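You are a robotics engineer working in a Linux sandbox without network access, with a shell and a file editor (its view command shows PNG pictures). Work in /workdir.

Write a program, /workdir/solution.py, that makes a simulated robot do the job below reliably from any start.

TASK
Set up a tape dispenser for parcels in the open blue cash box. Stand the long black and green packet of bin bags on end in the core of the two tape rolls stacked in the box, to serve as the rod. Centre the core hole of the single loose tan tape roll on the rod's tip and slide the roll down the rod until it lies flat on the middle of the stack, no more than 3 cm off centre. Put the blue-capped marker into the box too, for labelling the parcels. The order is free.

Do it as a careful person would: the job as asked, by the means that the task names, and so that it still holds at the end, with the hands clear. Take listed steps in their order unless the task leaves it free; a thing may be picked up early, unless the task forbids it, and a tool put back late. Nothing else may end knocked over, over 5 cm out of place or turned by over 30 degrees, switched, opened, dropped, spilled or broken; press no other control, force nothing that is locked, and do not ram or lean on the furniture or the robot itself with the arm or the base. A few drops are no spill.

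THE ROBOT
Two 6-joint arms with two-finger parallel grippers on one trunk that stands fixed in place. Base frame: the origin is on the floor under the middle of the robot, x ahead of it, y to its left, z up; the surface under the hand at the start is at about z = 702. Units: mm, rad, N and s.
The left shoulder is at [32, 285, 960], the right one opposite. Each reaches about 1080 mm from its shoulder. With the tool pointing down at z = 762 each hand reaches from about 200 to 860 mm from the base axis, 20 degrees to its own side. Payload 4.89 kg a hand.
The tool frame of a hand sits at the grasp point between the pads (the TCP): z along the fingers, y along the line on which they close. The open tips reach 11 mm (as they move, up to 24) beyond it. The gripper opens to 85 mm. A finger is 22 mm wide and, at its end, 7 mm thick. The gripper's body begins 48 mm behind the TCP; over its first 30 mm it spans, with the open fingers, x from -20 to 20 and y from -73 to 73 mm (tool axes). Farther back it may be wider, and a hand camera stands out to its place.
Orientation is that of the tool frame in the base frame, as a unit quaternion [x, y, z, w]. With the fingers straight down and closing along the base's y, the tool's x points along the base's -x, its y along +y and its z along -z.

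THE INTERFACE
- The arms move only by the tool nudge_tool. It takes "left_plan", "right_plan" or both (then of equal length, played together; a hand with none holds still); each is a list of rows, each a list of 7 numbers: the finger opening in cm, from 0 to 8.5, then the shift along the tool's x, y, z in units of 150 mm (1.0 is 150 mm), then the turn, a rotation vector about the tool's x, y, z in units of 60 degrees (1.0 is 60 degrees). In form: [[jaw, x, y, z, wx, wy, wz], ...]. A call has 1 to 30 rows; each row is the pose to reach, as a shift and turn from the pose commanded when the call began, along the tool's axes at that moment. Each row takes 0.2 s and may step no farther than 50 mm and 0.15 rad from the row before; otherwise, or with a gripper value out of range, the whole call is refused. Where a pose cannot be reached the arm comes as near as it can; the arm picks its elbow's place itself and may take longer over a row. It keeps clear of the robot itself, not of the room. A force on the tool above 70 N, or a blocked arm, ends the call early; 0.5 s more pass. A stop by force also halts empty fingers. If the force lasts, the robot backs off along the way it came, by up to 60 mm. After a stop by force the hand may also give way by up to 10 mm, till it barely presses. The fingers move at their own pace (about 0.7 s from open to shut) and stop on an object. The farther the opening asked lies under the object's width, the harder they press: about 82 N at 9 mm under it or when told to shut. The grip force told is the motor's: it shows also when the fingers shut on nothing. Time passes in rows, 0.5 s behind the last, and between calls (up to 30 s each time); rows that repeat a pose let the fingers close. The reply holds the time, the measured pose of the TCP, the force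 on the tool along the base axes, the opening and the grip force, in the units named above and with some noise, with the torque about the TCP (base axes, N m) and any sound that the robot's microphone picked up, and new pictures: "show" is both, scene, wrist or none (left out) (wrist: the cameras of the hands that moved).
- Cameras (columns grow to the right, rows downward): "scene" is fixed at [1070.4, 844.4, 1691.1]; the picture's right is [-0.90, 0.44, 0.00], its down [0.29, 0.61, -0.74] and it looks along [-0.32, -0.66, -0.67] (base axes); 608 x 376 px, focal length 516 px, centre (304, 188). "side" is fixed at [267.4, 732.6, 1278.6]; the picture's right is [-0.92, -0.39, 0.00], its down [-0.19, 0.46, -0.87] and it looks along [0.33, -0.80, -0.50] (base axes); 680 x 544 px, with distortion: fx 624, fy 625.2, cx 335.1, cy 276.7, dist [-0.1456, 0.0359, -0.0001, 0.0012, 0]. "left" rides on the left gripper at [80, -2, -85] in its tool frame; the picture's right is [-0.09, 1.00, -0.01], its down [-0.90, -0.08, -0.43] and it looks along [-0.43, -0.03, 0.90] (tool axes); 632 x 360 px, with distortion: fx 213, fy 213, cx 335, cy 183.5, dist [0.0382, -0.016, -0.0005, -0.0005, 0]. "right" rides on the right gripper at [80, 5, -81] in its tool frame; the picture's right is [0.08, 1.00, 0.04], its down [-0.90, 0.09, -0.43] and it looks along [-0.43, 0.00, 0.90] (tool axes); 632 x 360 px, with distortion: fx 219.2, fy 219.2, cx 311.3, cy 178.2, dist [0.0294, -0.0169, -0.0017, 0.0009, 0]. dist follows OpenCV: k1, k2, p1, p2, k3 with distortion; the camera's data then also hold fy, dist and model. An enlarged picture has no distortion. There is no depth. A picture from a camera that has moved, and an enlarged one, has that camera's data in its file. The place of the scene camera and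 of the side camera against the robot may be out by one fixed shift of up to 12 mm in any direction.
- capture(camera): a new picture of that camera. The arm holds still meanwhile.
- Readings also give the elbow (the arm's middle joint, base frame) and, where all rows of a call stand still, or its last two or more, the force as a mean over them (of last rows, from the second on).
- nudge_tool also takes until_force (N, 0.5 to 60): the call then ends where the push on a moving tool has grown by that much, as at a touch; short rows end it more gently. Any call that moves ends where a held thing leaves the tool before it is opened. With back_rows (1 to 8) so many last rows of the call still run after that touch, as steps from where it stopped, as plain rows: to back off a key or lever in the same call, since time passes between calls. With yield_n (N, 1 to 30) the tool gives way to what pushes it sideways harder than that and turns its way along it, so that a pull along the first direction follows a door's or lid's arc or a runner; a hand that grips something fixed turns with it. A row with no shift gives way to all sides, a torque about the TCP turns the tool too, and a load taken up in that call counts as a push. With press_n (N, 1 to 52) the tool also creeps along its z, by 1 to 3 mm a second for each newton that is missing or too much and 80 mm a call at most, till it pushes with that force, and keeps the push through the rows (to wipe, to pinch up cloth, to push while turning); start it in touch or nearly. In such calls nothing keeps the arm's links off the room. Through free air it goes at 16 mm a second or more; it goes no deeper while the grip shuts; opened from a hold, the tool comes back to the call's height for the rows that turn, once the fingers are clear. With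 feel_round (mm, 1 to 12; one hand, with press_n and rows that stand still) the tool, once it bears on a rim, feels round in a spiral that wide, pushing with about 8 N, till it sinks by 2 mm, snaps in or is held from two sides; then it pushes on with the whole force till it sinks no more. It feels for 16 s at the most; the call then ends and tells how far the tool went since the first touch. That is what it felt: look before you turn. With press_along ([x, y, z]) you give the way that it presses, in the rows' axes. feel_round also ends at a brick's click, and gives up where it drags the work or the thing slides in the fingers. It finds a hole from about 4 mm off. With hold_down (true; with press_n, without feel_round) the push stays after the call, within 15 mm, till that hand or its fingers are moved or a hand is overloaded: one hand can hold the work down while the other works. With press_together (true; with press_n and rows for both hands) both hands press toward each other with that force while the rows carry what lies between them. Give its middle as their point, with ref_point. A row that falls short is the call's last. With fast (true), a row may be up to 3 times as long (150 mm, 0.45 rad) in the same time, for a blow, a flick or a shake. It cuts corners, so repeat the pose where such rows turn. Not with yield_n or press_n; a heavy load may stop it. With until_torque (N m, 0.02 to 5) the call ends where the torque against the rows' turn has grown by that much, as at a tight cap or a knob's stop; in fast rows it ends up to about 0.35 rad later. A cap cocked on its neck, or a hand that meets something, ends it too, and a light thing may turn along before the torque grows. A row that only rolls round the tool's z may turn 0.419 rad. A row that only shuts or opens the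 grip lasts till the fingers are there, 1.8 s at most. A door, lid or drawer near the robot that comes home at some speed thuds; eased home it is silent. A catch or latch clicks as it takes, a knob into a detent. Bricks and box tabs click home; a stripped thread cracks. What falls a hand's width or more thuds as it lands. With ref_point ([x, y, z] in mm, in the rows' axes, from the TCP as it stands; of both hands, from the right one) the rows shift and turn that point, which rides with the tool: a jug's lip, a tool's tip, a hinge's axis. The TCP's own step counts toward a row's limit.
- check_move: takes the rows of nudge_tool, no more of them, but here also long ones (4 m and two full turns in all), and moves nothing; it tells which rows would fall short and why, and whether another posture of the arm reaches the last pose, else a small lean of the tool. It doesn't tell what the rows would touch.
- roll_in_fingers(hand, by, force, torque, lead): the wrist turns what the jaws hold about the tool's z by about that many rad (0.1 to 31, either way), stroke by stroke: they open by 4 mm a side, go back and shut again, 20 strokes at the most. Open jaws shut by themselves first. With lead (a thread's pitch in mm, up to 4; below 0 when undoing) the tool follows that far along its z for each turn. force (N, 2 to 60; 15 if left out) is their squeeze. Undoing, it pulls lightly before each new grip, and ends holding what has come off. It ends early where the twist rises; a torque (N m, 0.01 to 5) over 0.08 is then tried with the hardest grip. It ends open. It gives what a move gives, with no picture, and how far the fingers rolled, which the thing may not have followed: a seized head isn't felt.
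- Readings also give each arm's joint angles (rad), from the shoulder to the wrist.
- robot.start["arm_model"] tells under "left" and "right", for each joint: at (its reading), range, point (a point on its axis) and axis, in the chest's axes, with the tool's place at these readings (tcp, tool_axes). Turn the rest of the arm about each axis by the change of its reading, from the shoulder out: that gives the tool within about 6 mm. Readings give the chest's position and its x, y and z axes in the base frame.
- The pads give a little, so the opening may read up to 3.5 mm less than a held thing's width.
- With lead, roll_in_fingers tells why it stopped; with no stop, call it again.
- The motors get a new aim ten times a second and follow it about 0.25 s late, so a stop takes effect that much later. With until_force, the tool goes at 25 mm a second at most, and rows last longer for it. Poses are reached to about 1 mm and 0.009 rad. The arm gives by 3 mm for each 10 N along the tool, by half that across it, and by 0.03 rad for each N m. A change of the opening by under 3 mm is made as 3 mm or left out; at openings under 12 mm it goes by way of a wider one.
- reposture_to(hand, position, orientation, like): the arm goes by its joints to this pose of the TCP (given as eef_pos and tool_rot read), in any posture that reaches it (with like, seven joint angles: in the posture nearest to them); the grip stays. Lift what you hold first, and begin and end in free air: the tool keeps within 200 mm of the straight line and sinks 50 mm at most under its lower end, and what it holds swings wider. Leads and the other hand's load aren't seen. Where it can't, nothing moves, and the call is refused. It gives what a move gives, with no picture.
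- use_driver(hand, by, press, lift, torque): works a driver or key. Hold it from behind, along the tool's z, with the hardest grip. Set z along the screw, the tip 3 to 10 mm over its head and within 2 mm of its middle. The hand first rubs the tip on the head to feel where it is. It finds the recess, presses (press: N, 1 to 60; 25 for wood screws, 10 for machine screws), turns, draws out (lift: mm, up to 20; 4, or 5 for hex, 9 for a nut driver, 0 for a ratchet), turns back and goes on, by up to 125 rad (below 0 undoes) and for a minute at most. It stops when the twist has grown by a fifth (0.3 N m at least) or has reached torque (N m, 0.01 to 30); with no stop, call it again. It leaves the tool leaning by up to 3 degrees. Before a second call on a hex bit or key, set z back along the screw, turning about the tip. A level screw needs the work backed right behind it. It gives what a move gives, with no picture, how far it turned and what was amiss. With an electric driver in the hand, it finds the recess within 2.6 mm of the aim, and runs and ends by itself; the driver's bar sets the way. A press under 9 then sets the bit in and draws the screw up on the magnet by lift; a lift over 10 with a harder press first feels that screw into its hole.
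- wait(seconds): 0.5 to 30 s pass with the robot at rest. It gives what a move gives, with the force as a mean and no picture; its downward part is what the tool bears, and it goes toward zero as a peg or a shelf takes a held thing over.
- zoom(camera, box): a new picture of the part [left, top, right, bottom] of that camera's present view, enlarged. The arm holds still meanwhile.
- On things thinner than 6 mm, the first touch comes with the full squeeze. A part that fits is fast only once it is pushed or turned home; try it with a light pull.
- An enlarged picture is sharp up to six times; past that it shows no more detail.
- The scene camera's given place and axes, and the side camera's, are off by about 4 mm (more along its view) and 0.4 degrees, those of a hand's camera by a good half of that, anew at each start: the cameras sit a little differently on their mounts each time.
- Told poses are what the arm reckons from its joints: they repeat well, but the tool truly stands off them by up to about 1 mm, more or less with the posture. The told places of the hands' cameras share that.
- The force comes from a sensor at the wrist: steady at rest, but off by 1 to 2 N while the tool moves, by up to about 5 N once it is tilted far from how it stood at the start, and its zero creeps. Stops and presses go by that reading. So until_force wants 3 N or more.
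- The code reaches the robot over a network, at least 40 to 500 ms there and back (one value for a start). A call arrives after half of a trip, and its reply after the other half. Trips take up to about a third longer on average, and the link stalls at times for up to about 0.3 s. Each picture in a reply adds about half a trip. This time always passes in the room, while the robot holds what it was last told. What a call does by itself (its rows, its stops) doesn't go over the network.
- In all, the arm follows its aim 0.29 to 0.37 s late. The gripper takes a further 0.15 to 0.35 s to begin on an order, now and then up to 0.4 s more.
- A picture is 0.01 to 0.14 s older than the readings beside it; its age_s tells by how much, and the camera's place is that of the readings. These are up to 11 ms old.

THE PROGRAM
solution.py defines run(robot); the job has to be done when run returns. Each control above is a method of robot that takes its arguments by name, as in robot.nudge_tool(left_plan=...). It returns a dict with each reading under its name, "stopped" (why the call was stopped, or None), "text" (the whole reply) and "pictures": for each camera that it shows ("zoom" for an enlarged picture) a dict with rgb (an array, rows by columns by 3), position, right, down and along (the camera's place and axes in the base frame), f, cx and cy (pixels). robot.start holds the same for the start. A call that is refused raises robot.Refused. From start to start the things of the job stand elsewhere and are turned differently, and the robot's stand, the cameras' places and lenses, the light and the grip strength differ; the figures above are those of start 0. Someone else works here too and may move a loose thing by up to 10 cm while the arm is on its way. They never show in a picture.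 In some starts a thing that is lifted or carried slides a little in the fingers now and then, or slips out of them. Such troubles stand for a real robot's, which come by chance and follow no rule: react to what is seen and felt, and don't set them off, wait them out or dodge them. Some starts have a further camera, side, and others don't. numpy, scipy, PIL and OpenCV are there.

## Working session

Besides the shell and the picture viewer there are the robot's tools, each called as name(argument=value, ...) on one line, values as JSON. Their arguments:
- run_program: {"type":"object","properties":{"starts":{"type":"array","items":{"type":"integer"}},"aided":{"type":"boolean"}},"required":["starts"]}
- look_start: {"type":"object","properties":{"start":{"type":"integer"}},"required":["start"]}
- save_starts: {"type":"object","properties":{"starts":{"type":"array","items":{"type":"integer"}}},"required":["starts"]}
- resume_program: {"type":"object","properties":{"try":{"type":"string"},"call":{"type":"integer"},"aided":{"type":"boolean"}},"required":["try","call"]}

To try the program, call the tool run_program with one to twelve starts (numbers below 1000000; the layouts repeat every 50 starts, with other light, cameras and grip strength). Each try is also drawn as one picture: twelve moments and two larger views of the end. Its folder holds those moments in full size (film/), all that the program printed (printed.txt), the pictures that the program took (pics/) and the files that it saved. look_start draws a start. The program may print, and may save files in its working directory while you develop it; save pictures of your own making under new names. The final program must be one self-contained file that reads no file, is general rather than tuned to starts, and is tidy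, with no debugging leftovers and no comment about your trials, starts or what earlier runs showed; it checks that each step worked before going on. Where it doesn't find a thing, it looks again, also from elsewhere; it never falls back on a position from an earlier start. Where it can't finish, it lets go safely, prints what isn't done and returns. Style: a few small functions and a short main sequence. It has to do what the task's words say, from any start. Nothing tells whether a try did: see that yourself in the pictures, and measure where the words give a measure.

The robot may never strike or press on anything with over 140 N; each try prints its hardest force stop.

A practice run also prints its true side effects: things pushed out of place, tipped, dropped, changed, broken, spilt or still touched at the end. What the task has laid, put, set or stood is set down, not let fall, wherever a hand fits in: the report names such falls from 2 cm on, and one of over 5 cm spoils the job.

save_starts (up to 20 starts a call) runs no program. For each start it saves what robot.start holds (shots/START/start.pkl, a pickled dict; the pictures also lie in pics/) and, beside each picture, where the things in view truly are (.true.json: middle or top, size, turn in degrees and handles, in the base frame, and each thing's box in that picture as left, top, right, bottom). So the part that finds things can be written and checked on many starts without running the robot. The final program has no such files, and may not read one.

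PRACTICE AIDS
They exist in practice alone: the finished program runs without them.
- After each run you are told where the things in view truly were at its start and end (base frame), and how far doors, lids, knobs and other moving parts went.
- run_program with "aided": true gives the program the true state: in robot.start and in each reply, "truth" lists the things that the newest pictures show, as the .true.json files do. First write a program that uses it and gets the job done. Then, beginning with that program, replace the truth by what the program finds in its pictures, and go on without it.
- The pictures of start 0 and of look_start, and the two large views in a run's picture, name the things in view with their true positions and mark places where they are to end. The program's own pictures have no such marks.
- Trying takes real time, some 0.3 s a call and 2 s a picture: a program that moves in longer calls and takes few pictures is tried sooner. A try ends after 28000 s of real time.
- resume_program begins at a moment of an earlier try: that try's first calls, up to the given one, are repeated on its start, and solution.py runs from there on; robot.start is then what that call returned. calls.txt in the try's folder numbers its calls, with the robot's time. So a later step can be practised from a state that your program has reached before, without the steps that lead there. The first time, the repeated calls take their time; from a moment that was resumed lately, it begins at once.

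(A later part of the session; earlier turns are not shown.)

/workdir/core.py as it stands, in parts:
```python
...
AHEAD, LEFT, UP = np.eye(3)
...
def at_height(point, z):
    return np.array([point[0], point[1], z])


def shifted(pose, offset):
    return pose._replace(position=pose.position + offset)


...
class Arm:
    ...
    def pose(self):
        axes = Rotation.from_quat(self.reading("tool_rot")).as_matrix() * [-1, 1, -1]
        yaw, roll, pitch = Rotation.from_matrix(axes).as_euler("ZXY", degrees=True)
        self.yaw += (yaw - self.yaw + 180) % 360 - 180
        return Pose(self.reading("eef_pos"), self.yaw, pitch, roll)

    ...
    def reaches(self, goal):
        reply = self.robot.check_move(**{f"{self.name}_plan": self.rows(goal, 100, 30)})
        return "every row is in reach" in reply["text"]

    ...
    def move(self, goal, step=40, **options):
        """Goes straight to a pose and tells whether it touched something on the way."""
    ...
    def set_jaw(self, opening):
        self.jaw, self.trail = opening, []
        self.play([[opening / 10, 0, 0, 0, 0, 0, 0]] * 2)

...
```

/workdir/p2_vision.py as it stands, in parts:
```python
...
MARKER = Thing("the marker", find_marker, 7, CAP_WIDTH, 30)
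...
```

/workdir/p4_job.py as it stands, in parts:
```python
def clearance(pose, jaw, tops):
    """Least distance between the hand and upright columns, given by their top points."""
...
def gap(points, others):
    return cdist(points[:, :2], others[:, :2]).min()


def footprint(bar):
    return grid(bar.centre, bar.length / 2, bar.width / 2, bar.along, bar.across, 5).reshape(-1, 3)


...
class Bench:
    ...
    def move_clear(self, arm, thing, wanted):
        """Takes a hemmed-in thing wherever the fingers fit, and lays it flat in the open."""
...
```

```bash
cd /workdir && cat p4_job.py; cat build.sh; cat debug.py; cat inj.py
```

```text
def clearance(pose, jaw, tops):
    """Least distance between the hand and upright columns, given by their top points."""
    levels = [(11, jaw / 2 + 8, 22), (11, jaw / 2 + 14, 12), (11, jaw / 2 + 14, -10),
              (13, jaw / 2 + 32, -22), (14, 70, -70), (38, 38, -100), (45, 45, -170), (55, 55, -240)]
    outline = [(i * x, j * y, z) for x, y, z in levels for i in (-1, 1) for j in (-1, 0, 1)]
    outline += [(x, y, -85) for x in (-55, 63, 97) for y in (-20, 20)]
    hand = pose.position + outline @ tool_axes(*pose[1:]).T
    return np.maximum(cdist(hand[:, :2], tops[:, :2]) - 3, hand[:, 2:] - tops[:, 2]).min()


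def gap(points, others):
    return cdist(points[:, :2], others[:, :2]).min()


def footprint(bar):
    return grid(bar.centre, bar.length / 2, bar.width / 2, bar.along, bar.across, 5).reshape(-1, 3)


def marker_grasp(centre, along):
    """The fingertips take the marker near its rear end, with the hand leaning back."""
    angles = bearing(along), -15
    return Pose(centre - along * 39 - tool_axes(*angles)[:, 2] * 20, *angles)


def packet_grasps(packet):
    """Near one end, so that the other can go down to the floor of the box."""
    yaws = sorted(bearing(packet.along) + np.arange(-360, 361, 180), key=abs)[:3]
    return [Pose(packet.centre + heading(yaw) * (143 - packet.length / 2) + UP * 6, yaw, 28) for yaw in yaws]


def plain_grasps(bar, distance, rolls):
    """From above, anywhere along a lying thing, with the tool that far from its axis."""
    turns = [(bearing(way * bar.along), 0, roll) for roll in rolls for way in (1, -1)]
    return [Pose(bar.centre + bar.along * offset - tool_axes(*turn)[:, 2] * distance, *turn)
            for offset in (0, 18, -18, 36, -36, 54, -54) for turn in turns]


def roll_grasp(top, pitch, yaw=-90):
    """One finger in the core and one outside pinch the wall."""
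    return Pose(top - heading(yaw + 90) * WALL_RADIUS - UP * 2, yaw, pitch)


# ---------------------------------------------------------------- finding and picking up

class Bench:
    """Both hands, and what they have seen of the table."""

    def __init__(self, robot):
        self.left, self.right = Arm(robot, "left"), Arm(robot, "right")
        self.table = TABLE_GUESS
        self.stack = self.box = self.tip = None
        self.seen = {}          # where each thing was seen last
        self.clutter = np.empty((0, 3))
        self.failed = []        # grasps that have not worked

    def look_down(self, arm, spot):
        """A picture from as nearly straight above a spot as the empty hand reaches."""
        arm.rise(self.table + CRUISE)
        arm.jaw = 85
        for back, *angles in (0, 0, 20), (0, 0, 10), (0, 90 * arm.side, 20), (80, 0, 0), (280, 0, -20):
            camera = at_height(spot, self.table + 405) - AHEAD * back
            pose = Pose(camera - tool_axes(*angles) @ HAND_CAMERA, *angles)
            if arm.reaches(pose):
                break
        arm.move(pose)
        return arm.look()

    def search(self, arm, thing):
        """Looks where the thing was last, then over the table, till it is seen from right above."""
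        spots = [np.array([x, arm.side * y, 0]) for x in (660, 500, 820) for y in (280, 520, 40)]
        for spot in ([self.seen[thing].centre] if thing in self.seen else []) + spots:
            for _ in range(3):
                picture = self.look_down(arm, spot)
                found = thing.find(picture, at_height(spot, self.table + thing.level), 300)
                if not found:
                    break
                if apart(found.centre, spot) < 30:
                    self.seen[thing] = found
                    return found, picture
                spot = found.centre
        raise Missing(f"{thing.name} is nowhere to be seen")

    def survey_box(self):
        ring, picture = self.search(self.left, STACK)
        self.stack, self.tip = ring.centre, find_tip(picture, ring.centre)
        self.box = find_box(picture, ring.centre) or self.box
        if not self.box:
            raise Setback("the walls of the box are not to be made out")

    def watch(self):
        """The left hand stands aside, with its camera on the stack."""
        self.left.move(Pose(self.stack + [0, 235, 215], -90, -40))

    def stand_by(self, yaw=0, pitch=0, height=CRUISE):
        """The right hand stands beside the box, with room to turn."""
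        self.right.rise(self.table + height)
        self.right.move(Pose(at_height(self.stack - [40, 320, 0], self.table + height), yaw, pitch))

    def lid(self):
        """The top of the open lid and of the space behind it."""
        box = self.box
        return footprint(Bar(box.centre + box.along * 160 + UP * 175, box.along, 155, box.width))

    def obstacles(self, thing):
        """The tops of all that may stand near a thing."""
        key = Bar(self.box.centre - self.box.along * 95, self.box.along, 40, 30)
        tops = [self.clutter, self.lid(), footprint(self.box), footprint(key)]
        if PACKET in self.seen and thing is not PACKET:
            tops.append(footprint(self.seen[PACKET]._replace(width=PACKET_WIDTH)) + UP * PACKET.level)
        for other in {STACK, ROLL}.intersection(self.seen) - {thing}:
            tops.append([self.seen[other].centre + heading(yaw) * 48 for yaw in range(0, 360, 6)])
        return np.vstack(tops)

    def choose(self, arm, thing, grasps, jaw, least_room=-np.inf):
        """The first grasp in reach that leaves ample room round the hand, or else the roomiest."""
        tops = self.obstacles(thing)
        rooms = [min(clearance(grasp, jaw, tops), 10) for grasp in grasps]
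        for room, grasp in sorted(zip(rooms, grasps), key=lambda pair: -pair[0]):
            failed = any(apart(grasp.position, old.position) < 6 and np.allclose(grasp[1:], old[1:], atol=8)
                         for old in self.failed)
            if room >= least_room and not failed and arm.reaches(shifted(grasp, UP * 150)):
                return grasp
        return None

    def check_place(self, arm, thing):
        """Raises if the thing is seen to have moved, and tells whether it is seen at all."""
        before = self.seen[thing]
        found = thing.find(arm.look(), before.centre, 110)
        leeway = 18 + slope(before.along)
        if found and apart(found.centre, before.centre) > leeway + abs(found.length - before.length) / 2:
            self.seen[thing] = found
            raise Setback(f"{thing.name} has been moved")
        return bool(found)

    def approach(self, arm, thing, grasp, jaw):
        """Goes down towards a grasp in stages and looks again at each."""
        if not grasp:
            raise Missing(f"{thing.name} lies where the hand cannot take it")
        arm.move(shifted(grasp, UP * 150))
        if not self.check_place(arm, thing):
            raise Setback(f"{thing.name} is out of sight")
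        arm.move(shifted(grasp, UP * 75))
        self.check_place(arm, thing)
        arm.set_jaw(jaw)
        self.failed.append(grasp)

    def take(self, arm, thing, grasp):
        """Grips a thing and lifts it just enough to feel that nothing else comes along."""
        self.approach(arm, thing, grasp, thing.jaw)
        if thing is MARKER:
            arm.touch_down(grasp)
            arm.move(shifted(arm.pose(), UP * 1.5))
        else:
            arm.creep(grasp)
        self.check_place(arm, thing)
        arm.grip(thing.width)
        arm.creep(shifted(arm.pose(), UP * 6))
        self.failed.pop()

    def roll_aside(self, arm):
        """Presses on the packet and rolls it off what leaves no room for a finger beside it."""
        bar, tops = self.seen[PACKET], self.obstacles(PACKET)
        shift = max(bar.across * 55, bar.across * -55, key=lambda shift: gap(footprint(bar) + shift, tops))
        press = self.choose(arm, PACKET, plain_grasps(bar, 46, [0, 15, -15]), 16)
        self.approach(arm, PACKET, press, 16)
        arm.touch_down(press)
        arm.play(arm.rows(shifted(arm.pose(), shift), 5), press_n=6)

    def way_out(self, arm, thing, wanted):
        """A short shift that takes the held thing to where a wanted grasp has room."""
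        bar, tops = self.seen[thing]._replace(width=thing.width), self.obstacles(thing)

        def merit(shift):
            now, *later = (clearance(shifted(pose, shift), thing.jaw, tops) for pose in [arm.pose(), *wanted])
            return min(25, now, max(later), gap(footprint(bar) + shift, tops)) - np.linalg.norm(shift) / 50

        spots = (self.stack + self.box.along * x + self.box.across * arm.side * y
                 for x in range(-60, 50, 20) for y in range(170, 260 if thing is MARKER else 400, 15))
        return at_height(max((at_height(spot, self.table + thing.level) - bar.centre for spot in spots), key=merit), 0)

    def move_clear(self, arm, thing, wanted):
        """Takes a hemmed-in thing wherever the fingers fit, and lays it flat in the open."""
        bar, slant = self.seen[thing], slope(self.seen[thing].along)
        grasps = plain_grasps(bar, 17, [0]) if thing is MARKER else plain_grasps(bar, 10, [0, 15, -15])
        if thing is PACKET and not slant and not self.choose(arm, thing, grasps, thing.jaw, 2):
            return self.roll_aside(arm)
        self.take(arm, thing, self.choose(arm, thing, grasps, thing.jaw))
        if slant:
            arm.rise(arm.pose().position[2] + 80)
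        start, shift = arm.pose(), self.way_out(arm, thing, wanted)
        arm.creep(shifted(start, self.box.across * (shift @ self.box.across)))
        arm.creep(shifted(start, shift)._replace(pitch=slant * np.sign(bar.along @ heading(start.yaw))))
        arm.set_down(self.table + 15)
        self.seen[thing] = bar._replace(centre=bar.centre + shift)

    def pick(self, arm, thing, grasps):
        """Lifts a thing by one of the grasps and tells by which."""
        bar = self.seen[thing]._replace(width=thing.width)
        grasp = self.choose(arm, thing, grasps, thing.jaw, 2)
        if not grasp or slope(bar.along) or gap(footprint(bar), self.lid()) < 10:
            self.move_clear(arm, thing, grasps)
            raise Setback(f"{thing.name} had to be brought into the open first")
        self.take(arm, thing, grasp)
        return grasp

    def free_hands(self):
        """Puts back what is still in a hand and lifts both hands clear."""
        for arm in self.left, self.right:
            if arm.trail:
                arm.put_back()
            arm.rise(self.table + CRUISE)


# ---------------------------------------------------------------- the job

def marker_is_in(bench):
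    bench.survey_box()
    picture = bench.look_down(bench.left, bench.stack + bench.box.across * 90)
    return white_in_box(picture, bench.box) > 150


def stow_marker(bench):
    """Lays the marker on the floor of the box, left of the stack."""
    arm, box = bench.left, bench.box
    marker, picture = bench.search(arm, MARKER)
    bench.clutter = find_stapler(picture, marker.centre)
    bench.pick(arm, MARKER, [marker_grasp(marker.centre, way * marker.along) for way in (1, -1)])
    bench.table = arm.trail[0].position[2] - 26     # the fingertips closed just over the table
    spot = box.centre + box.across * (65 + (bench.stack - box.centre) @ box.across)
    goal = marker_grasp(at_height(spot, bench.table + BOX_FLOOR + MARKER.level), box.along)
    arm.rise(bench.table + 115)
    arm.move(shifted(goal, UP * 90 + box.across * 170))
    arm.move(shifted(goal, UP * 80 + box.across * 10))
    arm.creep(shifted(goal, UP * 50))
    arm.touch_down(goal)
    arm.set_jaw(20)
    arm.move(shifted(goal, UP * 60), step=20)
    arm.move(shifted(goal, UP * 170 + box.across * 20))


def rod_stands(bench):
    if bench.stack is not None:
        bench.stand_by()
    bench.survey_box()
    bench.watch()
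    return bench.tip is not None


def locate_packet(bench):
    """Finds the packet; one that may be propped up on something is looked at from the side too."""
    packet, picture = bench.search(bench.right, PACKET)
    props = bench.obstacles(PACKET)
    if gap(footprint(packet._replace(width=0)), props[props[:, 2] < bench.table + 150]) < 10:
        aside = packet.centre - packet.across * np.sign(packet.across @ (AHEAD + LEFT)) * 150
        propped = find_propped(packet, picture, bench.look_down(bench.right, aside))
        bench.seen[PACKET] = propped or packet
    return bench.seen[PACKET]


def fetch_packet(bench):
    """Takes the packet and brings it upright over the stack."""
    arm = bench.right
    if ROLL not in bench.seen:
        bench.search(arm, ROLL)
    grasp = bench.pick(arm, PACKET, packet_grasps(locate_packet(bench)))
    bench.stand_by(grasp.yaw, grasp.pitch, 120)
    bench.stand_by(0, grasp.pitch, 120)
    arm.move(Pose(bench.stack + [-10, -230, 140], 0, -35))
    arm.move(Pose(bench.stack + [-6, 0, 180], 0, grasp.pitch - 90))


def gauge_packet(bench):
    """The held packet's foot in the tool's frame, the pitch that sets it upright, and the
    way that its green side then faces."""
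    hand, picture = bench.right.pose(), bench.left.look()
    ring = find_ring(picture, bench.stack, 25)
    held = find_packet(picture, hand.position - UP * 55, 40, (AHEAD, UP))
    if not ring or not held or apart(ring.centre, bench.stack) > 18:
        raise Setback("the packet is not to be seen over the stack")
    down = held.along * -np.sign(held.along[2])
    foot = held.centre + down * (held.length / 2 + 6) + AHEAD * (bench.stack - ring.centre) - hand.position
    if not 128 < np.linalg.norm(foot) < 180 or down[2] > -0.9:
        raise Setback("the packet sits badly in the fingers")
    seams_show = held.length > 169
    green = AHEAD * (39 - bench.seen[PACKET].width) + LEFT * (held.width - 39) * seams_show
    upright = hand.pitch + np.degrees(np.arcsin(down[0]))
    return foot @ tool_axes(*hand[1:]), upright, heading(bearing(green))


def stand_rod(bench):
    """The packet stands on a thin seam that lies towards its green side. It is leant that way
    against the core before it is let go, where it presses least on the loose rolls."""
    arm = bench.right
    fetch_packet(bench)
    foot, upright, side = gauge_packet(bench)

    def foot_at(depth, lean=0):
        angles = 0, upright + lean * side[0], -lean * side[1]
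        return Pose(bench.stack - UP * depth - tool_axes(*angles) @ foot, *angles)

    arm.move(foot_at(-15))
    arm.creep(foot_at(97))
    arm.touch_down(foot_at(2 * ROLL_HEIGHT, lean=6))
    for extra in 3.5, 8, 24:
        arm.set_jaw(arm.held_width + extra)
    arm.move(shifted(arm.pose(), tool_axes(0, upright)[:, 2] * -70), step=20)
    del bench.seen[PACKET]


def roll_is_on(bench):
    bench.stand_by()
    top = find_ring(bench.look_down(bench.left, bench.stack), bench.stack + UP * ROLL_HEIGHT, 40)
    return bool(top) and apart(top.centre, bench.stack) < 25


def thread_roll(bench):
    """Centres the roll on the rod's tip and slides it down onto the stack."""
    arm = bench.right
    if not rod_stands(bench):
        raise Missing("the rod no longer stands in the stack")
    over = bench.tip + UP * (ROLL_HEIGHT + 25)
    pitch = next((p for p in (0, 10) if arm.reaches(roll_grasp(over, p))), 20)
    roll, _ = bench.search(arm, ROLL)
    yaws = sorted(range(-150, 180, 30), key=lambda yaw: abs(yaw + 89))
    grasp = bench.choose(arm, ROLL, [roll_grasp(roll.centre, p, yaw) for p in (pitch, 25) for yaw in yaws], ROLL.jaw)
    bench.take(arm, ROLL, grasp)
    pitch = grasp.pitch
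    beside = bench.stack - [10, 225, 0]
    arm.rise(beside[2])
    arm.move(roll_grasp(beside, pitch))
    arm.rise(over[2])
    arm.move(roll_grasp(over, pitch))
    seat = bench.stack + UP * ROLL_HEIGHT
    lean = at_height(bench.tip - seat, 0)
    for height, finger_room in (52, 2), (32, 2), (30, 8), (16, 8):
        arm.creep(roll_grasp(seat + 1.3 * lean - AHEAD * finger_room + UP * height, pitch))
    arm.touch_down(roll_grasp(seat + 0.9 * lean - AHEAD * 3, pitch))
    arm.set_jaw(21)
    arm.move(shifted(arm.pose(), UP * 80), step=20)


def carry_out(bench, is_done, step, tries=20):
    """Repeats a step till its result is seen, and tells whether it is."""
    for tries_left in range(tries, -1, -1):
        try:
            bench.free_hands()
            if is_done(bench):
                return True
            if tries_left:
                step(bench)
        except (Setback, bench.left.robot.Refused) as trouble:
            print("Setback:", trouble)
        except Missing as trouble:
            print("Giving up:", trouble)
            break
    return False


def run(robot):
    bench = Bench(robot)
    if not carry_out(bench, marker_is_in, stow_marker):
        print("Not done: the marker is not in the box.")
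    if not carry_out(bench, rod_stands, stand_rod):
        print("Not done: the packet does not stand in the stack, and the roll is not on it.")
    elif not carry_out(bench, roll_is_on, thread_roll):
        print("Not done: the roll does not lie on the stack.")
#!/bin/bash
cd /workdir; cat p1_base.py p2_vision.py p3_arm.py p4_job.py > core.py
if [ "$1" = clean ]; then cp core.py solution.py; else cat core.py debug.py > solution.py; fi
python3 -c "import solution" && wc -l core.py


# ---- practice only
import pickle as _pk, sys as _sys, traceback as _tb
_run = run
_LOG = []; _SHOTS = []
def _where():
    f = _sys._getframe(2); n = []
    while f:
        if f.f_code.co_name not in ('play', 'move', 'run', 'carry_out', 'look', '<genexpr>') and 'solution' in f.f_code.co_filename: n.append(f.f_code.co_name)
        f = f.f_back
    return '/'.join(n[::-1])
class _Proxy:
    def __init__(s, r): s.r = r; s.start = r.start; s.Refused = r.Refused; s.last = r.start
    def nudge_tool(s, **k):
        o = s.last = s.r.nudge_tool(**k); n = 'left' if 'left_plan' in k else 'right'
        a = Rotation.from_matrix(Rotation.from_quat(o[n + '_tool_rot']).as_matrix() * [-1, 1, -1]).as_euler("ZXY", degrees=True)
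        st = o['stopped'] or ''
        st = 'TOUCH' if 'as much as' in st else st[:90]
        _LOG.append(f"{o['clock']} {n[0]} {_where()} {[round(v) for v in o[n+'_eef_pos']]} y{a[0]:.0f} p{a[2]:.0f} r{a[1]:.0f} o{o[n+'_opening']} g{o[n+'_grasp_force']:.0f} F{[round(v) for v in o[n+'_contact_force']]} {st}")
        return o
    def check_move(s, **k):
        o = s.r.check_move(**k)
        if 'every row' not in o['text']: _LOG.append('  check ' + _where() + ' ' + o['text'][:160].replace('\n', ' '))
        return o
    def capture(s, camera):
        o = s.r.capture(camera=camera)
        _SHOTS.append(dict(tag=_where(), hand=camera, truth=o.get('truth'), pic=o['pictures'][camera], p=np.array(s.last.get(camera + '_eef_pos', [0, 0, 0])), clock=s.last['clock']))
        t = [(x['name'][:9], [round(v) for v in x['centre']], round(x.get('yaw', 0)), x.get('tilt')) for x in o.get('truth') or [] if x['name'][:6] in ('roll o', 'spare ', 'marker') and x['name'] != "marker's cap"]
        new = [x for x in t if x not in _Proxy.known]; _Proxy.known += new
        _LOG.append(f"  shot {len(_SHOTS)-1} {new or ''}")
        return o
    known = []
    def __getattr__(s, n): return getattr(s.r, n)
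def _fmt(v):
    if isinstance(v, Bar): return f"{np.round(v.centre,1).tolist()} a{bearing(v.along):.0f} z{v.along[2]:.2f} l{v.length:.0f} w{v.width:.1f}"
    return str(np.round(v, 1).tolist()) if isinstance(v, (np.ndarray, np.number, float)) else str(v)
def _spy(f):
    def g(*a, **k):
        v = f(*a, **k); _LOG[-1] += f" | {f.__name__} {_fmt(v)}"
        if _SHOTS: _SHOTS[-1].setdefault('calls', []).append((f.__name__, [tuple(x) if isinstance(x, Bar) else x for x in a[1:]]))
        return v
    return g
for _n in ('find_ring', 'find_box', 'find_packet', 'find_marker', 'find_tip', 'white_in_box'):
    if _n in globals(): globals()[_n] = _spy(globals()[_n])
MARKER = MARKER._replace(find=find_marker); PACKET = PACKET._replace(find=find_packet); ROLL = ROLL._replace(find=find_ring)
_print = print
def print(*a): _print(*a); _LOG.append('>> ' + ' '.join(map(str, a)))
def run(robot):
    try: _run(_Proxy(robot))
    except Exception: _LOG.append(_tb.format_exc()); raise
    finally: open('log.txt', 'w').write('\n'.join(_LOG) + '\n'); _pk.dump(_SHOTS, open('shots.pkl', 'wb'))
_i = Bench.__init__
def _j(s, r): _i(s, r); s.table = 705.6; s.box = Bar(np.array([642.8, 167.4, 759.6]), heading(4), 164, 248.7)
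Bench.__init__ = _j
carry_out.__defaults__ = (7,)
```

```bash
cd /workdir && python3 - <<'E'
import re
s=open('p4_job.py').read()
s=s.replace('''            if room >= least_room and not failed and arm.reaches(shifted(grasp, UP * 150)):
                return grasp
''','''            with_margin = shifted(grasp, UP * 160)._replace(yaw=1.05 * grasp.yaw)
            if room >= least_room and not failed and arm.reaches(with_margin):
                return grasp
''')
s=s.replace('''cannot take it")
        arm.move(shifted(grasp, UP * 150))
''','''cannot take it")
        self.failed.append(grasp)
        arm.move(shifted(grasp, UP * 150))
''')
s=s.replace('''        arm.set_jaw(jaw)
        self.failed.append(grasp)
''','''        arm.set_jaw(jaw)
''')
s=s.replace('''        """A short shift that takes the held thing to where a wanted grasp has room."""''','''        """A short shift that takes the held thing to where the wanted grasp has room."""''')
s=s.replace('''            now, *later = (clearance(shifted(pose, shift), thing.jaw, tops) for pose in [arm.pose(), *wanted])
            return min(25, now, max(later), gap(footprint(bar) + shift, tops)) - np.linalg.norm(shift) / 50

        spots = (self.stack + self.box.along * x + self.box.across * arm.side * y
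                 for x in range(-60, 50, 20) for y in range(170, 260 if thing is MARKER else 400, 15))
        return at_height(max((at_height(spot, self.table + thing.level) - bar.centre for spot in spots), key=merit), 0)
''','''            rooms = [clearance(shifted(pose, shift), thing.jaw, tops) for pose in (arm.pose(), wanted)]
            return min(25, *rooms, gap(footprint(bar) + shift, tops)) - np.linalg.norm(shift) / 50

        to_stack = at_height(self.stack, self.table + thing.level) - bar.centre
        shifts = [to_stack + self.box.along * x + self.box.across * arm.side * y
                  for x in range(-60, 50, 20) for y in range(170, 260 if thing is MARKER else 400, 15)]
        return at_height(max(shifts, key=merit), 0)
''')
s=s.replace('''            self.move_clear(arm, thing, grasps)
''','''            self.move_clear(arm, thing, min(grasps, key=lambda grasp: abs(grasp.yaw)))
''')
open('p4_job.py','w').write(s)
E
./build.sh
```

```text
771 core.py
```

run_program(starts=[28,26,19,20,9,32,33,34], aided=true)

```text
start 28: the program ran to its end; ended at 218 s after 130 calls; force stops 0; side effects: none; picture: runs/024_start28/film.png
truly, at the start (base frame, mm): roll of bin bags middle [728.0, -79.0, 731.0], turned 149.0 degrees; cash box middle [647.0, 168.0, 733.0], turned -85.0 degrees; spare roll of tape middle [679.0, -459.0, 734.0], turned 116.0 degrees; spare roll of tape middle [655.0, 169.0, 795.0], turned 95.0 degrees; marker pen middle [635.0, 349.0, 712.0], turned -41.0 degrees; cash box's lid middle [775.0, 179.0, 838.0], turned to 105.0 degrees (shut 0.0, open 105.0); marker's cap middle [592.0, 386.0, 712.0], turned -41.0 degrees; stapler arm middle [593.0, 499.0, 747.0], turned to -0.0 degrees (shut 0.0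, open 9.0); cash box's key middle [567.0, 155.0, 737.0], turned to -0.0 degrees (shut 0.0, open 90.0); roll of packing tape middle [655.0, 169.0, 737.0], turned 95.0 degrees; stapler middle [595.0, 500.0, 721.0], turned -164.0 degrees
truly, at the end (base frame, mm): roll of bin bags middle [666.0, 169.0, 803.0], turned 178.0 degrees; cash box middle [647.0, 168.0, 733.0], turned -85.0 degrees; spare roll of tape middle [669.0, 167.0, 853.0], turned 116.0 degrees; spare roll of tape middle [659.0, 170.0, 795.0], turned 95.0 degrees; marker pen middle [650.0, 232.0, 715.0], turned -85.0 degrees; cash box's lid middle [775.0, 179.0, 838.0], turned to 105.0 degrees (shut 0.0, open 105.0); roll of packing tape middle [656.0, 169.0, 737.0], turned 95.0 degrees; cash box's key middle [567.0, 155.0, 737.0], turned to -0.0 degrees (shut 0.0, open 90.0); marker's cap middle [594.0, 227.0, 715.0], turned -85.0 degrees; stapler arm middle [593.0, 499.0, 747.0], turned to -0.0 degrees (shut 0.0, open 9.0)
truly, parts that move: cash box's lid turns from 0 (shut) to 105 (open) degrees: 105 at the start, 105 to 105 on the way, 105 at the end; stapler arm turns from 0 (shut) to 9 (open) degrees: -0 at the start, -0 to -0 on the way, -0 at the end; cash box's key turns from 0 (shut) to 90 (open) degrees: -0 at the start, -0 to -0 on the way, -0 at the end

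start 26: the program ran to its end; ended at 842 s after 773 calls; force stops 0; side effects: none; picture: runs/024_start26/film.png
truly, at the start (base frame, mm): roll of bin bags middle [788.0, -71.0, 735.0], turned -92.0 degrees; cash box middle [666.0, 76.0, 737.0], turned -93.0 degrees; spare roll of tape middle [682.0, -531.0, 738.0], turned -80.0 degrees; spare roll of tape middle [675.0, 75.0, 799.0], turned 87.0 degrees; marker pen middle [671.0, 248.0, 716.0], turned -48.0 degrees; stapler arm middle [635.0, 372.0, 753.0], turned to -0.0 degrees (shut 0.0, open 9.0); marker's cap middle [634.0, 290.0, 717.0], turned -48.0 degrees; cash box's lid middle [794.0, 69.0, 841.0], turned to 105.0 degrees (shut 0.0, open 105.0); stapler middle [636.0, 373.0, 726.0], turned -157.0 degrees; cash box's key middle [586.0, 73.0, 741.0], turned to -0.0 degrees (shut 0.0, open 90.0); roll of packing tape middle [675.0, 75.0, 741.0], turned 87.0 degrees
truly, at the end (base frame, mm): roll of bin bags middle [854.0, -71.0, 733.0], turned -90.0 degrees; cash box middle [689.0, 57.0, 737.0], turned -83.0 degrees; spare roll of tape middle [682.0, -531.0, 738.0], turned -80.0 degrees; spare roll of tape middle [697.0, 58.0, 799.0], turned 97.0 degrees; marker pen middle [689.0, 119.0, 719.0], turned -83.0 degrees; stapler arm middle [635.0, 372.0, 753.0], turned to -0.0 degrees (shut 0.0, open 9.0); cash box's lid middle [816.0, 72.0, 841.0], turned to 105.0 degrees (shut 0.0, open 105.0); stapler middle [636.0, 373.0, 726.0], turned -157.0 degrees; marker's cap middle [633.0, 113.0, 719.0], turned -83.0 degrees; roll of packing tape middle [698.0, 58.0, 741.0], turned 97.0 degrees; cash box's key middle [611.0, 40.0, 741.0], turned to -0.0 degrees (shut 0.0, open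 90.0); striped scarf middle [1052.0, -317.0, 855.0], its own corners [[892.0, -313.0, 829.0], [979.0, -175.0, 819.0], [979.0, -173.0, 835.0], [887.0, -312.0, 850.0]], 26% lying open; folded pyjama trousers middle [1034.0, -335.0, 814.0]; clear plastic bag middle [1060.0, -341.0, 799.0]; folded vest middle [1062.0, -336.0, 840.0]; folded joggers middle [1043.0, -333.0, 784.0]
truly, parts that move: stapler arm turns from 0 (shut) to 9 (open) degrees: -0 at the start, -0 to -0 on the way, -0 at the end; cash box's lid turns from 0 (shut) to 105 (open) degrees: 105 at the start, 105 to 105 on the way, 105 at the end; cash box's key turns from 0 (shut) to 90 (open) degrees: -0 at the start, -0 to -0 on the way, -0 at the end
Setback: there is no ground where it should be
Setback: there is no ground where it should be
Setback: the packet had to be brought into the open first
Setback: there is no ground where it should be
Setback: the packet had to be brought into the open first
Setback: something is in the way
Setback: something is in the way
Setback: something is in the way
Setback: something is in the way
Setback: something is in the way
Setback: the hand fell short
Setback: something is in the way
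Setback: the hand fell short
Setback: the packet is out of sight
Setback: something is in the way
Setback: the packet is out of sight
Setback: the packet is out of sight
Setback: something is in the way
Setback: the packet is out of sight
Setback: the hand fell short
Not done: the packet does not stand in the stack, and the roll is not on it.

start 19: the program ran to its end; ended at 306 s after 204 calls; force stops 0; side effects: none; picture: runs/024_start19/film.png
truly, at the start (base frame, mm): roll of bin bags middle [741.0, -51.0, 717.0], turned 160.0 degrees; cash box middle [675.0, 209.0, 718.0], turned -83.0 degrees; spare roll of tape middle [702.0, -217.0, 721.0], turned -28.0 degrees; spare roll of tape middle [684.0, 210.0, 781.0], turned 97.0 degrees; marker pen middle [652.0, 381.0, 698.0], turned -40.0 degrees; cash box's lid middle [798.0, 224.0, 819.0], turned to 105.0 degrees (shut 0.0, open 105.0); roll of packing tape middle [683.0, 210.0, 723.0], turned 97.0 degrees; cash box's key middle [599.0, 193.0, 723.0], turned to -0.0 degrees (shut 0.0, open 90.0); marker's cap middle [609.0, 415.0, 699.0], turned -40.0 degrees; stapler arm middle [595.0, 508.0, 732.0], turned to -0.0 degrees (shut 0.0, open 9.0); stapler middle [595.0, 507.0, 707.0], turned 130.0 degrees
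truly, at the end (base frame, mm): roll of bin bags middle [694.0, 208.0, 786.0], turned 178.0 degrees; cash box middle [675.0, 209.0, 718.0], turned -83.0 degrees; spare roll of tape middle [692.0, 205.0, 839.0], turned -24.0 degrees; spare roll of tape middle [686.0, 209.0, 781.0], turned 97.0 degrees; marker pen middle [670.0, 273.0, 701.0], turned -82.0 degrees; cash box's lid middle [798.0, 224.0, 819.0], turned to 105.0 degrees (shut 0.0, open 105.0); roll of packing tape middle [684.0, 210.0, 723.0], turned 97.0 degrees; cash box's key middle [599.0, 193.0, 723.0], turned to -0.0 degrees (shut 0.0, open 90.0); marker's cap middle [615.0, 266.0, 701.0], turned -82.0 degrees; stapler arm middle [595.0, 508.0, 732.0], turned to -0.0 degrees (shut 0.0, open 9.0); stapler middle [595.0, 507.0, 707.0], turned 130.0 degrees
truly, parts that move: cash box's lid turns from 0 (shut) to 105 (open) degrees: 105 at the start, 105 to 105 on the way, 105 at the end; cash box's key turns from 0 (shut) to 90 (open) degrees: -0 at the start, -0 to -0 on the way, -0 at the end; stapler arm turns from 0 (shut) to 9 (open) degrees: -0 at the start, -0 to -0 on the way, -0 at the end
Setback: the marker has been moved
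Setback: the marker had to be brought into the open first
Setback: something is in the way

start 20: the program ran to its end; ended at 539 s after 357 calls; force stops 0; side effects: none; picture: runs/024_start20/film.png
truly, at the start (base frame, mm): roll of bin bags middle [559.0, -80.0, 732.0], turned 1.0 degrees; cash box middle [637.0, 93.0, 734.0], turned -97.0 degrees; spare roll of tape middle [700.0, -560.0, 735.0], turned 174.0 degrees; spare roll of tape middle [646.0, 92.0, 796.0], turned 83.0 degrees; marker pen middle [661.0, 273.0, 712.0], turned -53.0 degrees; cash box's lid middle [766.0, 78.0, 839.0], turned to 105.0 degrees (shut 0.0, open 105.0); cash box's key middle [556.0, 96.0, 738.0], turned to -0.0 degrees (shut 0.0, open 90.0); roll of packing tape middle [646.0, 92.0, 738.0], turned 83.0 degrees; marker's cap middle [626.0, 317.0, 713.0], turned -53.0 degrees; striped scarf middle [1002.0, -316.0, 851.0], its own corners [[843.0, -301.0, 825.0], [939.0, -169.0, 815.0], [939.0, -167.0, 831.0], [839.0, -300.0, 846.0]], 26% lying open; folded pyjama trousers middle [984.0, -333.0, 810.0]; folded vest middle [1012.0, -336.0, 836.0]; clear plastic bag middle [1009.0, -341.0, 797.0]; stapler arm middle [618.0, 450.0, 749.0], turned to -0.0 degrees (shut 0.0, open 9.0); folded joggers middle [993.0, -331.0, 781.0]
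truly, at the end (base frame, mm): roll of bin bags middle [650.0, 87.0, 803.0], turned -49.0 degrees; cash box middle [637.0, 93.0, 734.0], turned -97.0 degrees; spare roll of tape middle [647.0, 84.0, 854.0], turned -176.0 degrees; spare roll of tape middle [644.0, 94.0, 796.0], turned 83.0 degrees; marker pen middle [652.0, 155.0, 715.0], turned 82.0 degrees; cash box's lid middle [766.0, 78.0, 839.0], turned to 105.0 degrees (shut 0.0, open 105.0); roll of packing tape middle [646.0, 92.0, 738.0], turned 83.0 degrees; cash box's key middle [556.0, 96.0, 738.0], turned to -0.0 degrees (shut 0.0, open 90.0); marker's cap middle [595.0, 163.0, 715.0], turned 82.0 degrees; striped scarf middle [1002.0, -316.0, 851.0], its own corners [[843.0, -301.0, 825.0], [939.0, -169.0, 815.0], [939.0, -167.0, 831.0], [839.0, -300.0, 846.0]], 26% lying open; folded pyjama trousers middle [984.0, -333.0, 810.0]; stapler arm middle [618.0, 450.0, 749.0], turned to -0.0 degrees (shut 0.0, open 9.0); clear plastic bag middle [1009.0, -341.0, 797.0]; folded vest middle [1012.0, -336.0, 836.0]
truly, parts that move: cash box's lid turns from 0 (shut) to 105 (open) degrees: 105 at the start, 105 to 105 on the way, 105 at the end; cash box's key turns from 0 (shut) to 90 (open) degrees: -0 at the start, -0 to -0 on the way, -0 at the end; stapler arm turns from 0 (shut) to 9 (open) degrees: -0 at the start, -0 to -0 on the way, -0 at the end
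Setback: the load slipped out of the fingers
Setback: the marker has been moved
Setback: the marker has been moved
Setback: the marker had to be brought into the open first
Setback: the marker had to be brought into the open first
Setback: the packet has been moved
Setback: the load slipped out of the fingers
Setback: the load slipped out of the fingers
Setback: the load slipped out of the fingers

start 9: the program ran to its end; ended at 271 s after 184 calls; force stops 0; side effects: none; picture: runs/024_start9/film.png
truly, at the start (base frame, mm): roll of bin bags middle [765.0, -65.0, 724.0], turned -173.0 degrees; cash box middle [666.0, 200.0, 725.0], turned -86.0 degrees; spare roll of tape middle [766.0, -228.0, 728.0], turned -157.0 degrees; spare roll of tape middle [674.0, 201.0, 789.0], turned 94.0 degrees; marker pen middle [653.0, 375.0, 705.0], turned 26.0 degrees; cash box's lid middle [787.0, 209.0, 824.0], turned to 105.0 degrees (shut 0.0, open 105.0); marker's cap middle [630.0, 423.0, 705.0], turned 26.0 degrees; stapler arm middle [647.0, 543.0, 743.0], turned to -0.0 degrees (shut 0.0, open 9.0); cash box's key middle [591.0, 188.0, 729.0], turned to -0.0 degrees (shut 0.0, open 90.0); roll of packing tape middle [674.0, 201.0, 731.0], turned 94.0 degrees; stapler middle [649.0, 543.0, 716.0], turned 169.0 degrees
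truly, at the end (base frame, mm): roll of bin bags middle [685.0, 197.0, 791.0], turned -178.0 degrees; cash box middle [666.0, 200.0, 725.0], turned -86.0 degrees; spare roll of tape middle [686.0, 195.0, 847.0], turned -156.0 degrees; spare roll of tape middle [677.0, 200.0, 789.0], turned 95.0 degrees; marker pen middle [663.0, 264.0, 708.0], turned 93.0 degrees; cash box's lid middle [787.0, 209.0, 824.0], turned to 105.0 degrees (shut 0.0, open 105.0); roll of packing tape middle [674.0, 201.0, 731.0], turned 94.0 degrees; cash box's key middle [591.0, 188.0, 729.0], turned to -0.0 degrees (shut 0.0, open 90.0); marker's cap middle [609.0, 260.0, 708.0], turned 93.0 degrees; stapler arm middle [647.0, 543.0, 743.0], turned to -0.0 degrees (shut 0.0, open 9.0)
truly, parts that move: cash box's lid turns from 0 (shut) to 105 (open) degrees: 105 at the start, 105 to 105 on the way, 105 at the end; stapler arm turns from 0 (shut) to 9 (open) degrees: -0 at the start, -0 to -0 on the way, -0 at the end; cash box's key turns from 0 (shut) to 90 (open) degrees: -0 at the start, -0 to -0 on the way, -0 at the end
Setback: the packet had to be brought into the open first
Setback: the packet has been moved

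start 32: the program ran to its end; ended at 225 s after 130 calls; force stops 0; side effects: none; picture: runs/024_start32/film.png
truly, at the start (base frame, mm): roll of bin bags middle [691.0, -95.0, 728.0], turned 21.0 degrees; cash box middle [654.0, 202.0, 729.0], turned -90.0 degrees; spare roll of tape middle [542.0, -247.0, 731.0], turned -41.0 degrees; spare roll of tape middle [663.0, 202.0, 792.0], turned 90.0 degrees; marker pen middle [650.0, 376.0, 709.0], turned -45.0 degrees; stapler arm middle [577.0, 513.0, 742.0], turned to -0.0 degrees (shut 0.0, open 9.0); marker's cap middle [611.0, 414.0, 709.0], turned -45.0 degrees; stapler middle [578.0, 513.0, 718.0], turned 179.0 degrees; cash box's key middle [576.0, 195.0, 734.0], turned to -0.0 degrees (shut 0.0, open 90.0); cash box's lid middle [780.0, 203.0, 831.0], turned to 105.0 degrees (shut 0.0, open 105.0); roll of packing tape middle [663.0, 202.0, 734.0], turned 90.0 degrees
truly, at the end (base frame, mm): roll of bin bags middle [674.0, 199.0, 797.0], turned 1.0 degrees; cash box middle [654.0, 202.0, 729.0], turned -90.0 degrees; spare roll of tape middle [672.0, 198.0, 850.0], turned -39.0 degrees; spare roll of tape middle [666.0, 201.0, 792.0], turned 92.0 degrees; marker pen middle [656.0, 264.0, 712.0], turned -90.0 degrees; cash box's lid middle [780.0, 203.0, 831.0], turned to 105.0 degrees (shut 0.0, open 105.0); roll of packing tape middle [663.0, 202.0, 734.0], turned 90.0 degrees; cash box's key middle [576.0, 195.0, 734.0], turned to -0.0 degrees (shut 0.0, open 90.0); marker's cap middle [600.0, 264.0, 712.0], turned -90.0 degrees; stapler arm middle [577.0, 513.0, 742.0], turned to -0.0 degrees (shut 0.0, open 9.0)
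truly, parts that move: stapler arm turns from 0 (shut) to 9 (open) degrees: -0 at the start, -0 to -0 on the way, -0 at the end; cash box's key turns from 0 (shut) to 90 (open) degrees: -0 at the start, -0 to -0 on the way, -0 at the end; cash box's lid turns from 0 (shut) to 105 (open) degrees: 105 at the start, 105 to 105 on the way, 105 at the end

start 33: the program ran to its end; ended at 245 s after 135 calls; force stops 0; side effects: none; picture: runs/024_start33/film.png
truly, at the start (base frame, mm): roll of bin bags middle [592.0, -68.0, 727.0], turned -117.0 degrees; cash box middle [698.0, 230.0, 729.0], turned -84.0 degrees; spare roll of tape middle [844.0, -225.0, 731.0], turned -155.0 degrees; spare roll of tape middle [706.0, 231.0, 792.0], turned 96.0 degrees; marker pen middle [677.0, 402.0, 708.0], turned -39.0 degrees; marker's cap middle [634.0, 437.0, 709.0], turned -39.0 degrees; stapler arm middle [649.0, 547.0, 744.0], turned to -0.0 degrees (shut 0.0, open 9.0); cash box's key middle [620.0, 215.0, 733.0], turned to -0.0 degrees (shut 0.0, open 90.0); stapler middle [651.0, 548.0, 718.0], turned -142.0 degrees; roll of packing tape middle [706.0, 231.0, 734.0], turned 96.0 degrees; cash box's lid middle [823.0, 242.0, 831.0], turned to 105.0 degrees (shut 0.0, open 105.0)
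truly, at the end (base frame, mm): roll of bin bags middle [719.0, 229.0, 797.0], turned 177.0 degrees; cash box middle [698.0, 230.0, 729.0], turned -84.0 degrees; spare roll of tape middle [718.0, 229.0, 850.0], turned -150.0 degrees; spare roll of tape middle [712.0, 230.0, 792.0], turned 95.0 degrees; marker pen middle [695.0, 297.0, 711.0], turned 95.0 degrees; cash box's lid middle [823.0, 242.0, 831.0], turned to 105.0 degrees (shut 0.0, open 105.0); roll of packing tape middle [706.0, 231.0, 734.0], turned 96.0 degrees; cash box's key middle [620.0, 215.0, 733.0], turned to -0.0 degrees (shut 0.0, open 90.0); marker's cap middle [640.0, 292.0, 711.0], turned 95.0 degrees; stapler arm middle [649.0, 547.0, 744.0], turned to -0.0 degrees (shut 0.0, open 9.0); stapler middle [651.0, 548.0, 718.0], turned -142.0 degrees
truly, parts that move: stapler arm turns from 0 (shut) to 9 (open) degrees: -0 at the start, -0 to -0 on the way, -0 at the end; cash box's key turns from 0 (shut) to 90 (open) degrees: -0 at the start, -0 to -0 on the way, -0 at the end; cash box's lid turns from 0 (shut) to 105 (open) degrees: 105 at the start, 105 to 105 on the way, 105 at the end

start 34: the program ran to its end; ended at 246 s after 130 calls; force stops 0; side effects: none; picture: runs/024_start34/film.png
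truly, at the start (base frame, mm): roll of bin bags middle [630.0, -197.0, 736.0], turned -143.0 degrees; cash box middle [681.0, 141.0, 737.0], turned -94.0 degrees; spare roll of tape middle [749.0, -513.0, 739.0], turned -96.0 degrees; spare roll of tape middle [689.0, 140.0, 800.0], turned 86.0 degrees; marker pen middle [687.0, 313.0, 717.0], turned -49.0 degrees; cash box's key middle [601.0, 139.0, 742.0], turned to -0.0 degrees (shut 0.0, open 90.0); cash box's lid middle [807.0, 133.0, 841.0], turned to 105.0 degrees (shut 0.0, open 105.0); roll of packing tape middle [689.0, 140.0, 742.0], turned 86.0 degrees; marker's cap middle [650.0, 355.0, 717.0], turned -49.0 degrees
truly, at the end (base frame, mm): roll of bin bags middle [700.0, 138.0, 806.0], turned 178.0 degrees; cash box middle [681.0, 141.0, 737.0], turned -94.0 degrees; spare roll of tape middle [700.0, 138.0, 858.0], turned -92.0 degrees; spare roll of tape middle [693.0, 140.0, 800.0], turned 86.0 degrees; marker pen middle [692.0, 202.0, 719.0], turned -94.0 degrees; cash box's lid middle [807.0, 133.0, 841.0], turned to 105.0 degrees (shut 0.0, open 105.0); roll of packing tape middle [689.0, 140.0, 742.0], turned 86.0 degrees; cash box's key middle [601.0, 139.0, 742.0], turned to -0.0 degrees (shut 0.0, open 90.0); marker's cap middle [636.0, 207.0, 720.0], turned -93.0 degrees; stapler arm middle [736.0, 470.0, 749.0], turned to -0.0 degrees (shut 0.0, open 9.0); stapler middle [738.0, 471.0, 725.0], turned -150.0 degrees; striped scarf middle [1063.0, -256.0, 855.0], its own corners [[903.0, -250.0, 829.0], [991.0, -113.0, 820.0], [991.0, -111.0, 835.0], [899.0, -249.0, 851.0]], 26% lying open; folded pyjama trousers middle [1045.0, -274.0, 815.0]
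truly, parts that move: cash box's key turns from 0 (shut) to 90 (open) degrees: -0 at the start, -0 to -0 on the way, -0 at the end; cash box's lid turns from 0 (shut) to 105 (open) degrees: 105 at the start, 105 to 105 on the way, 105 at the end; stapler arm turns from 0 (shut) to 9 (open) degrees: -0 at the start, -0 to -0 on the way, -0 at the end
```

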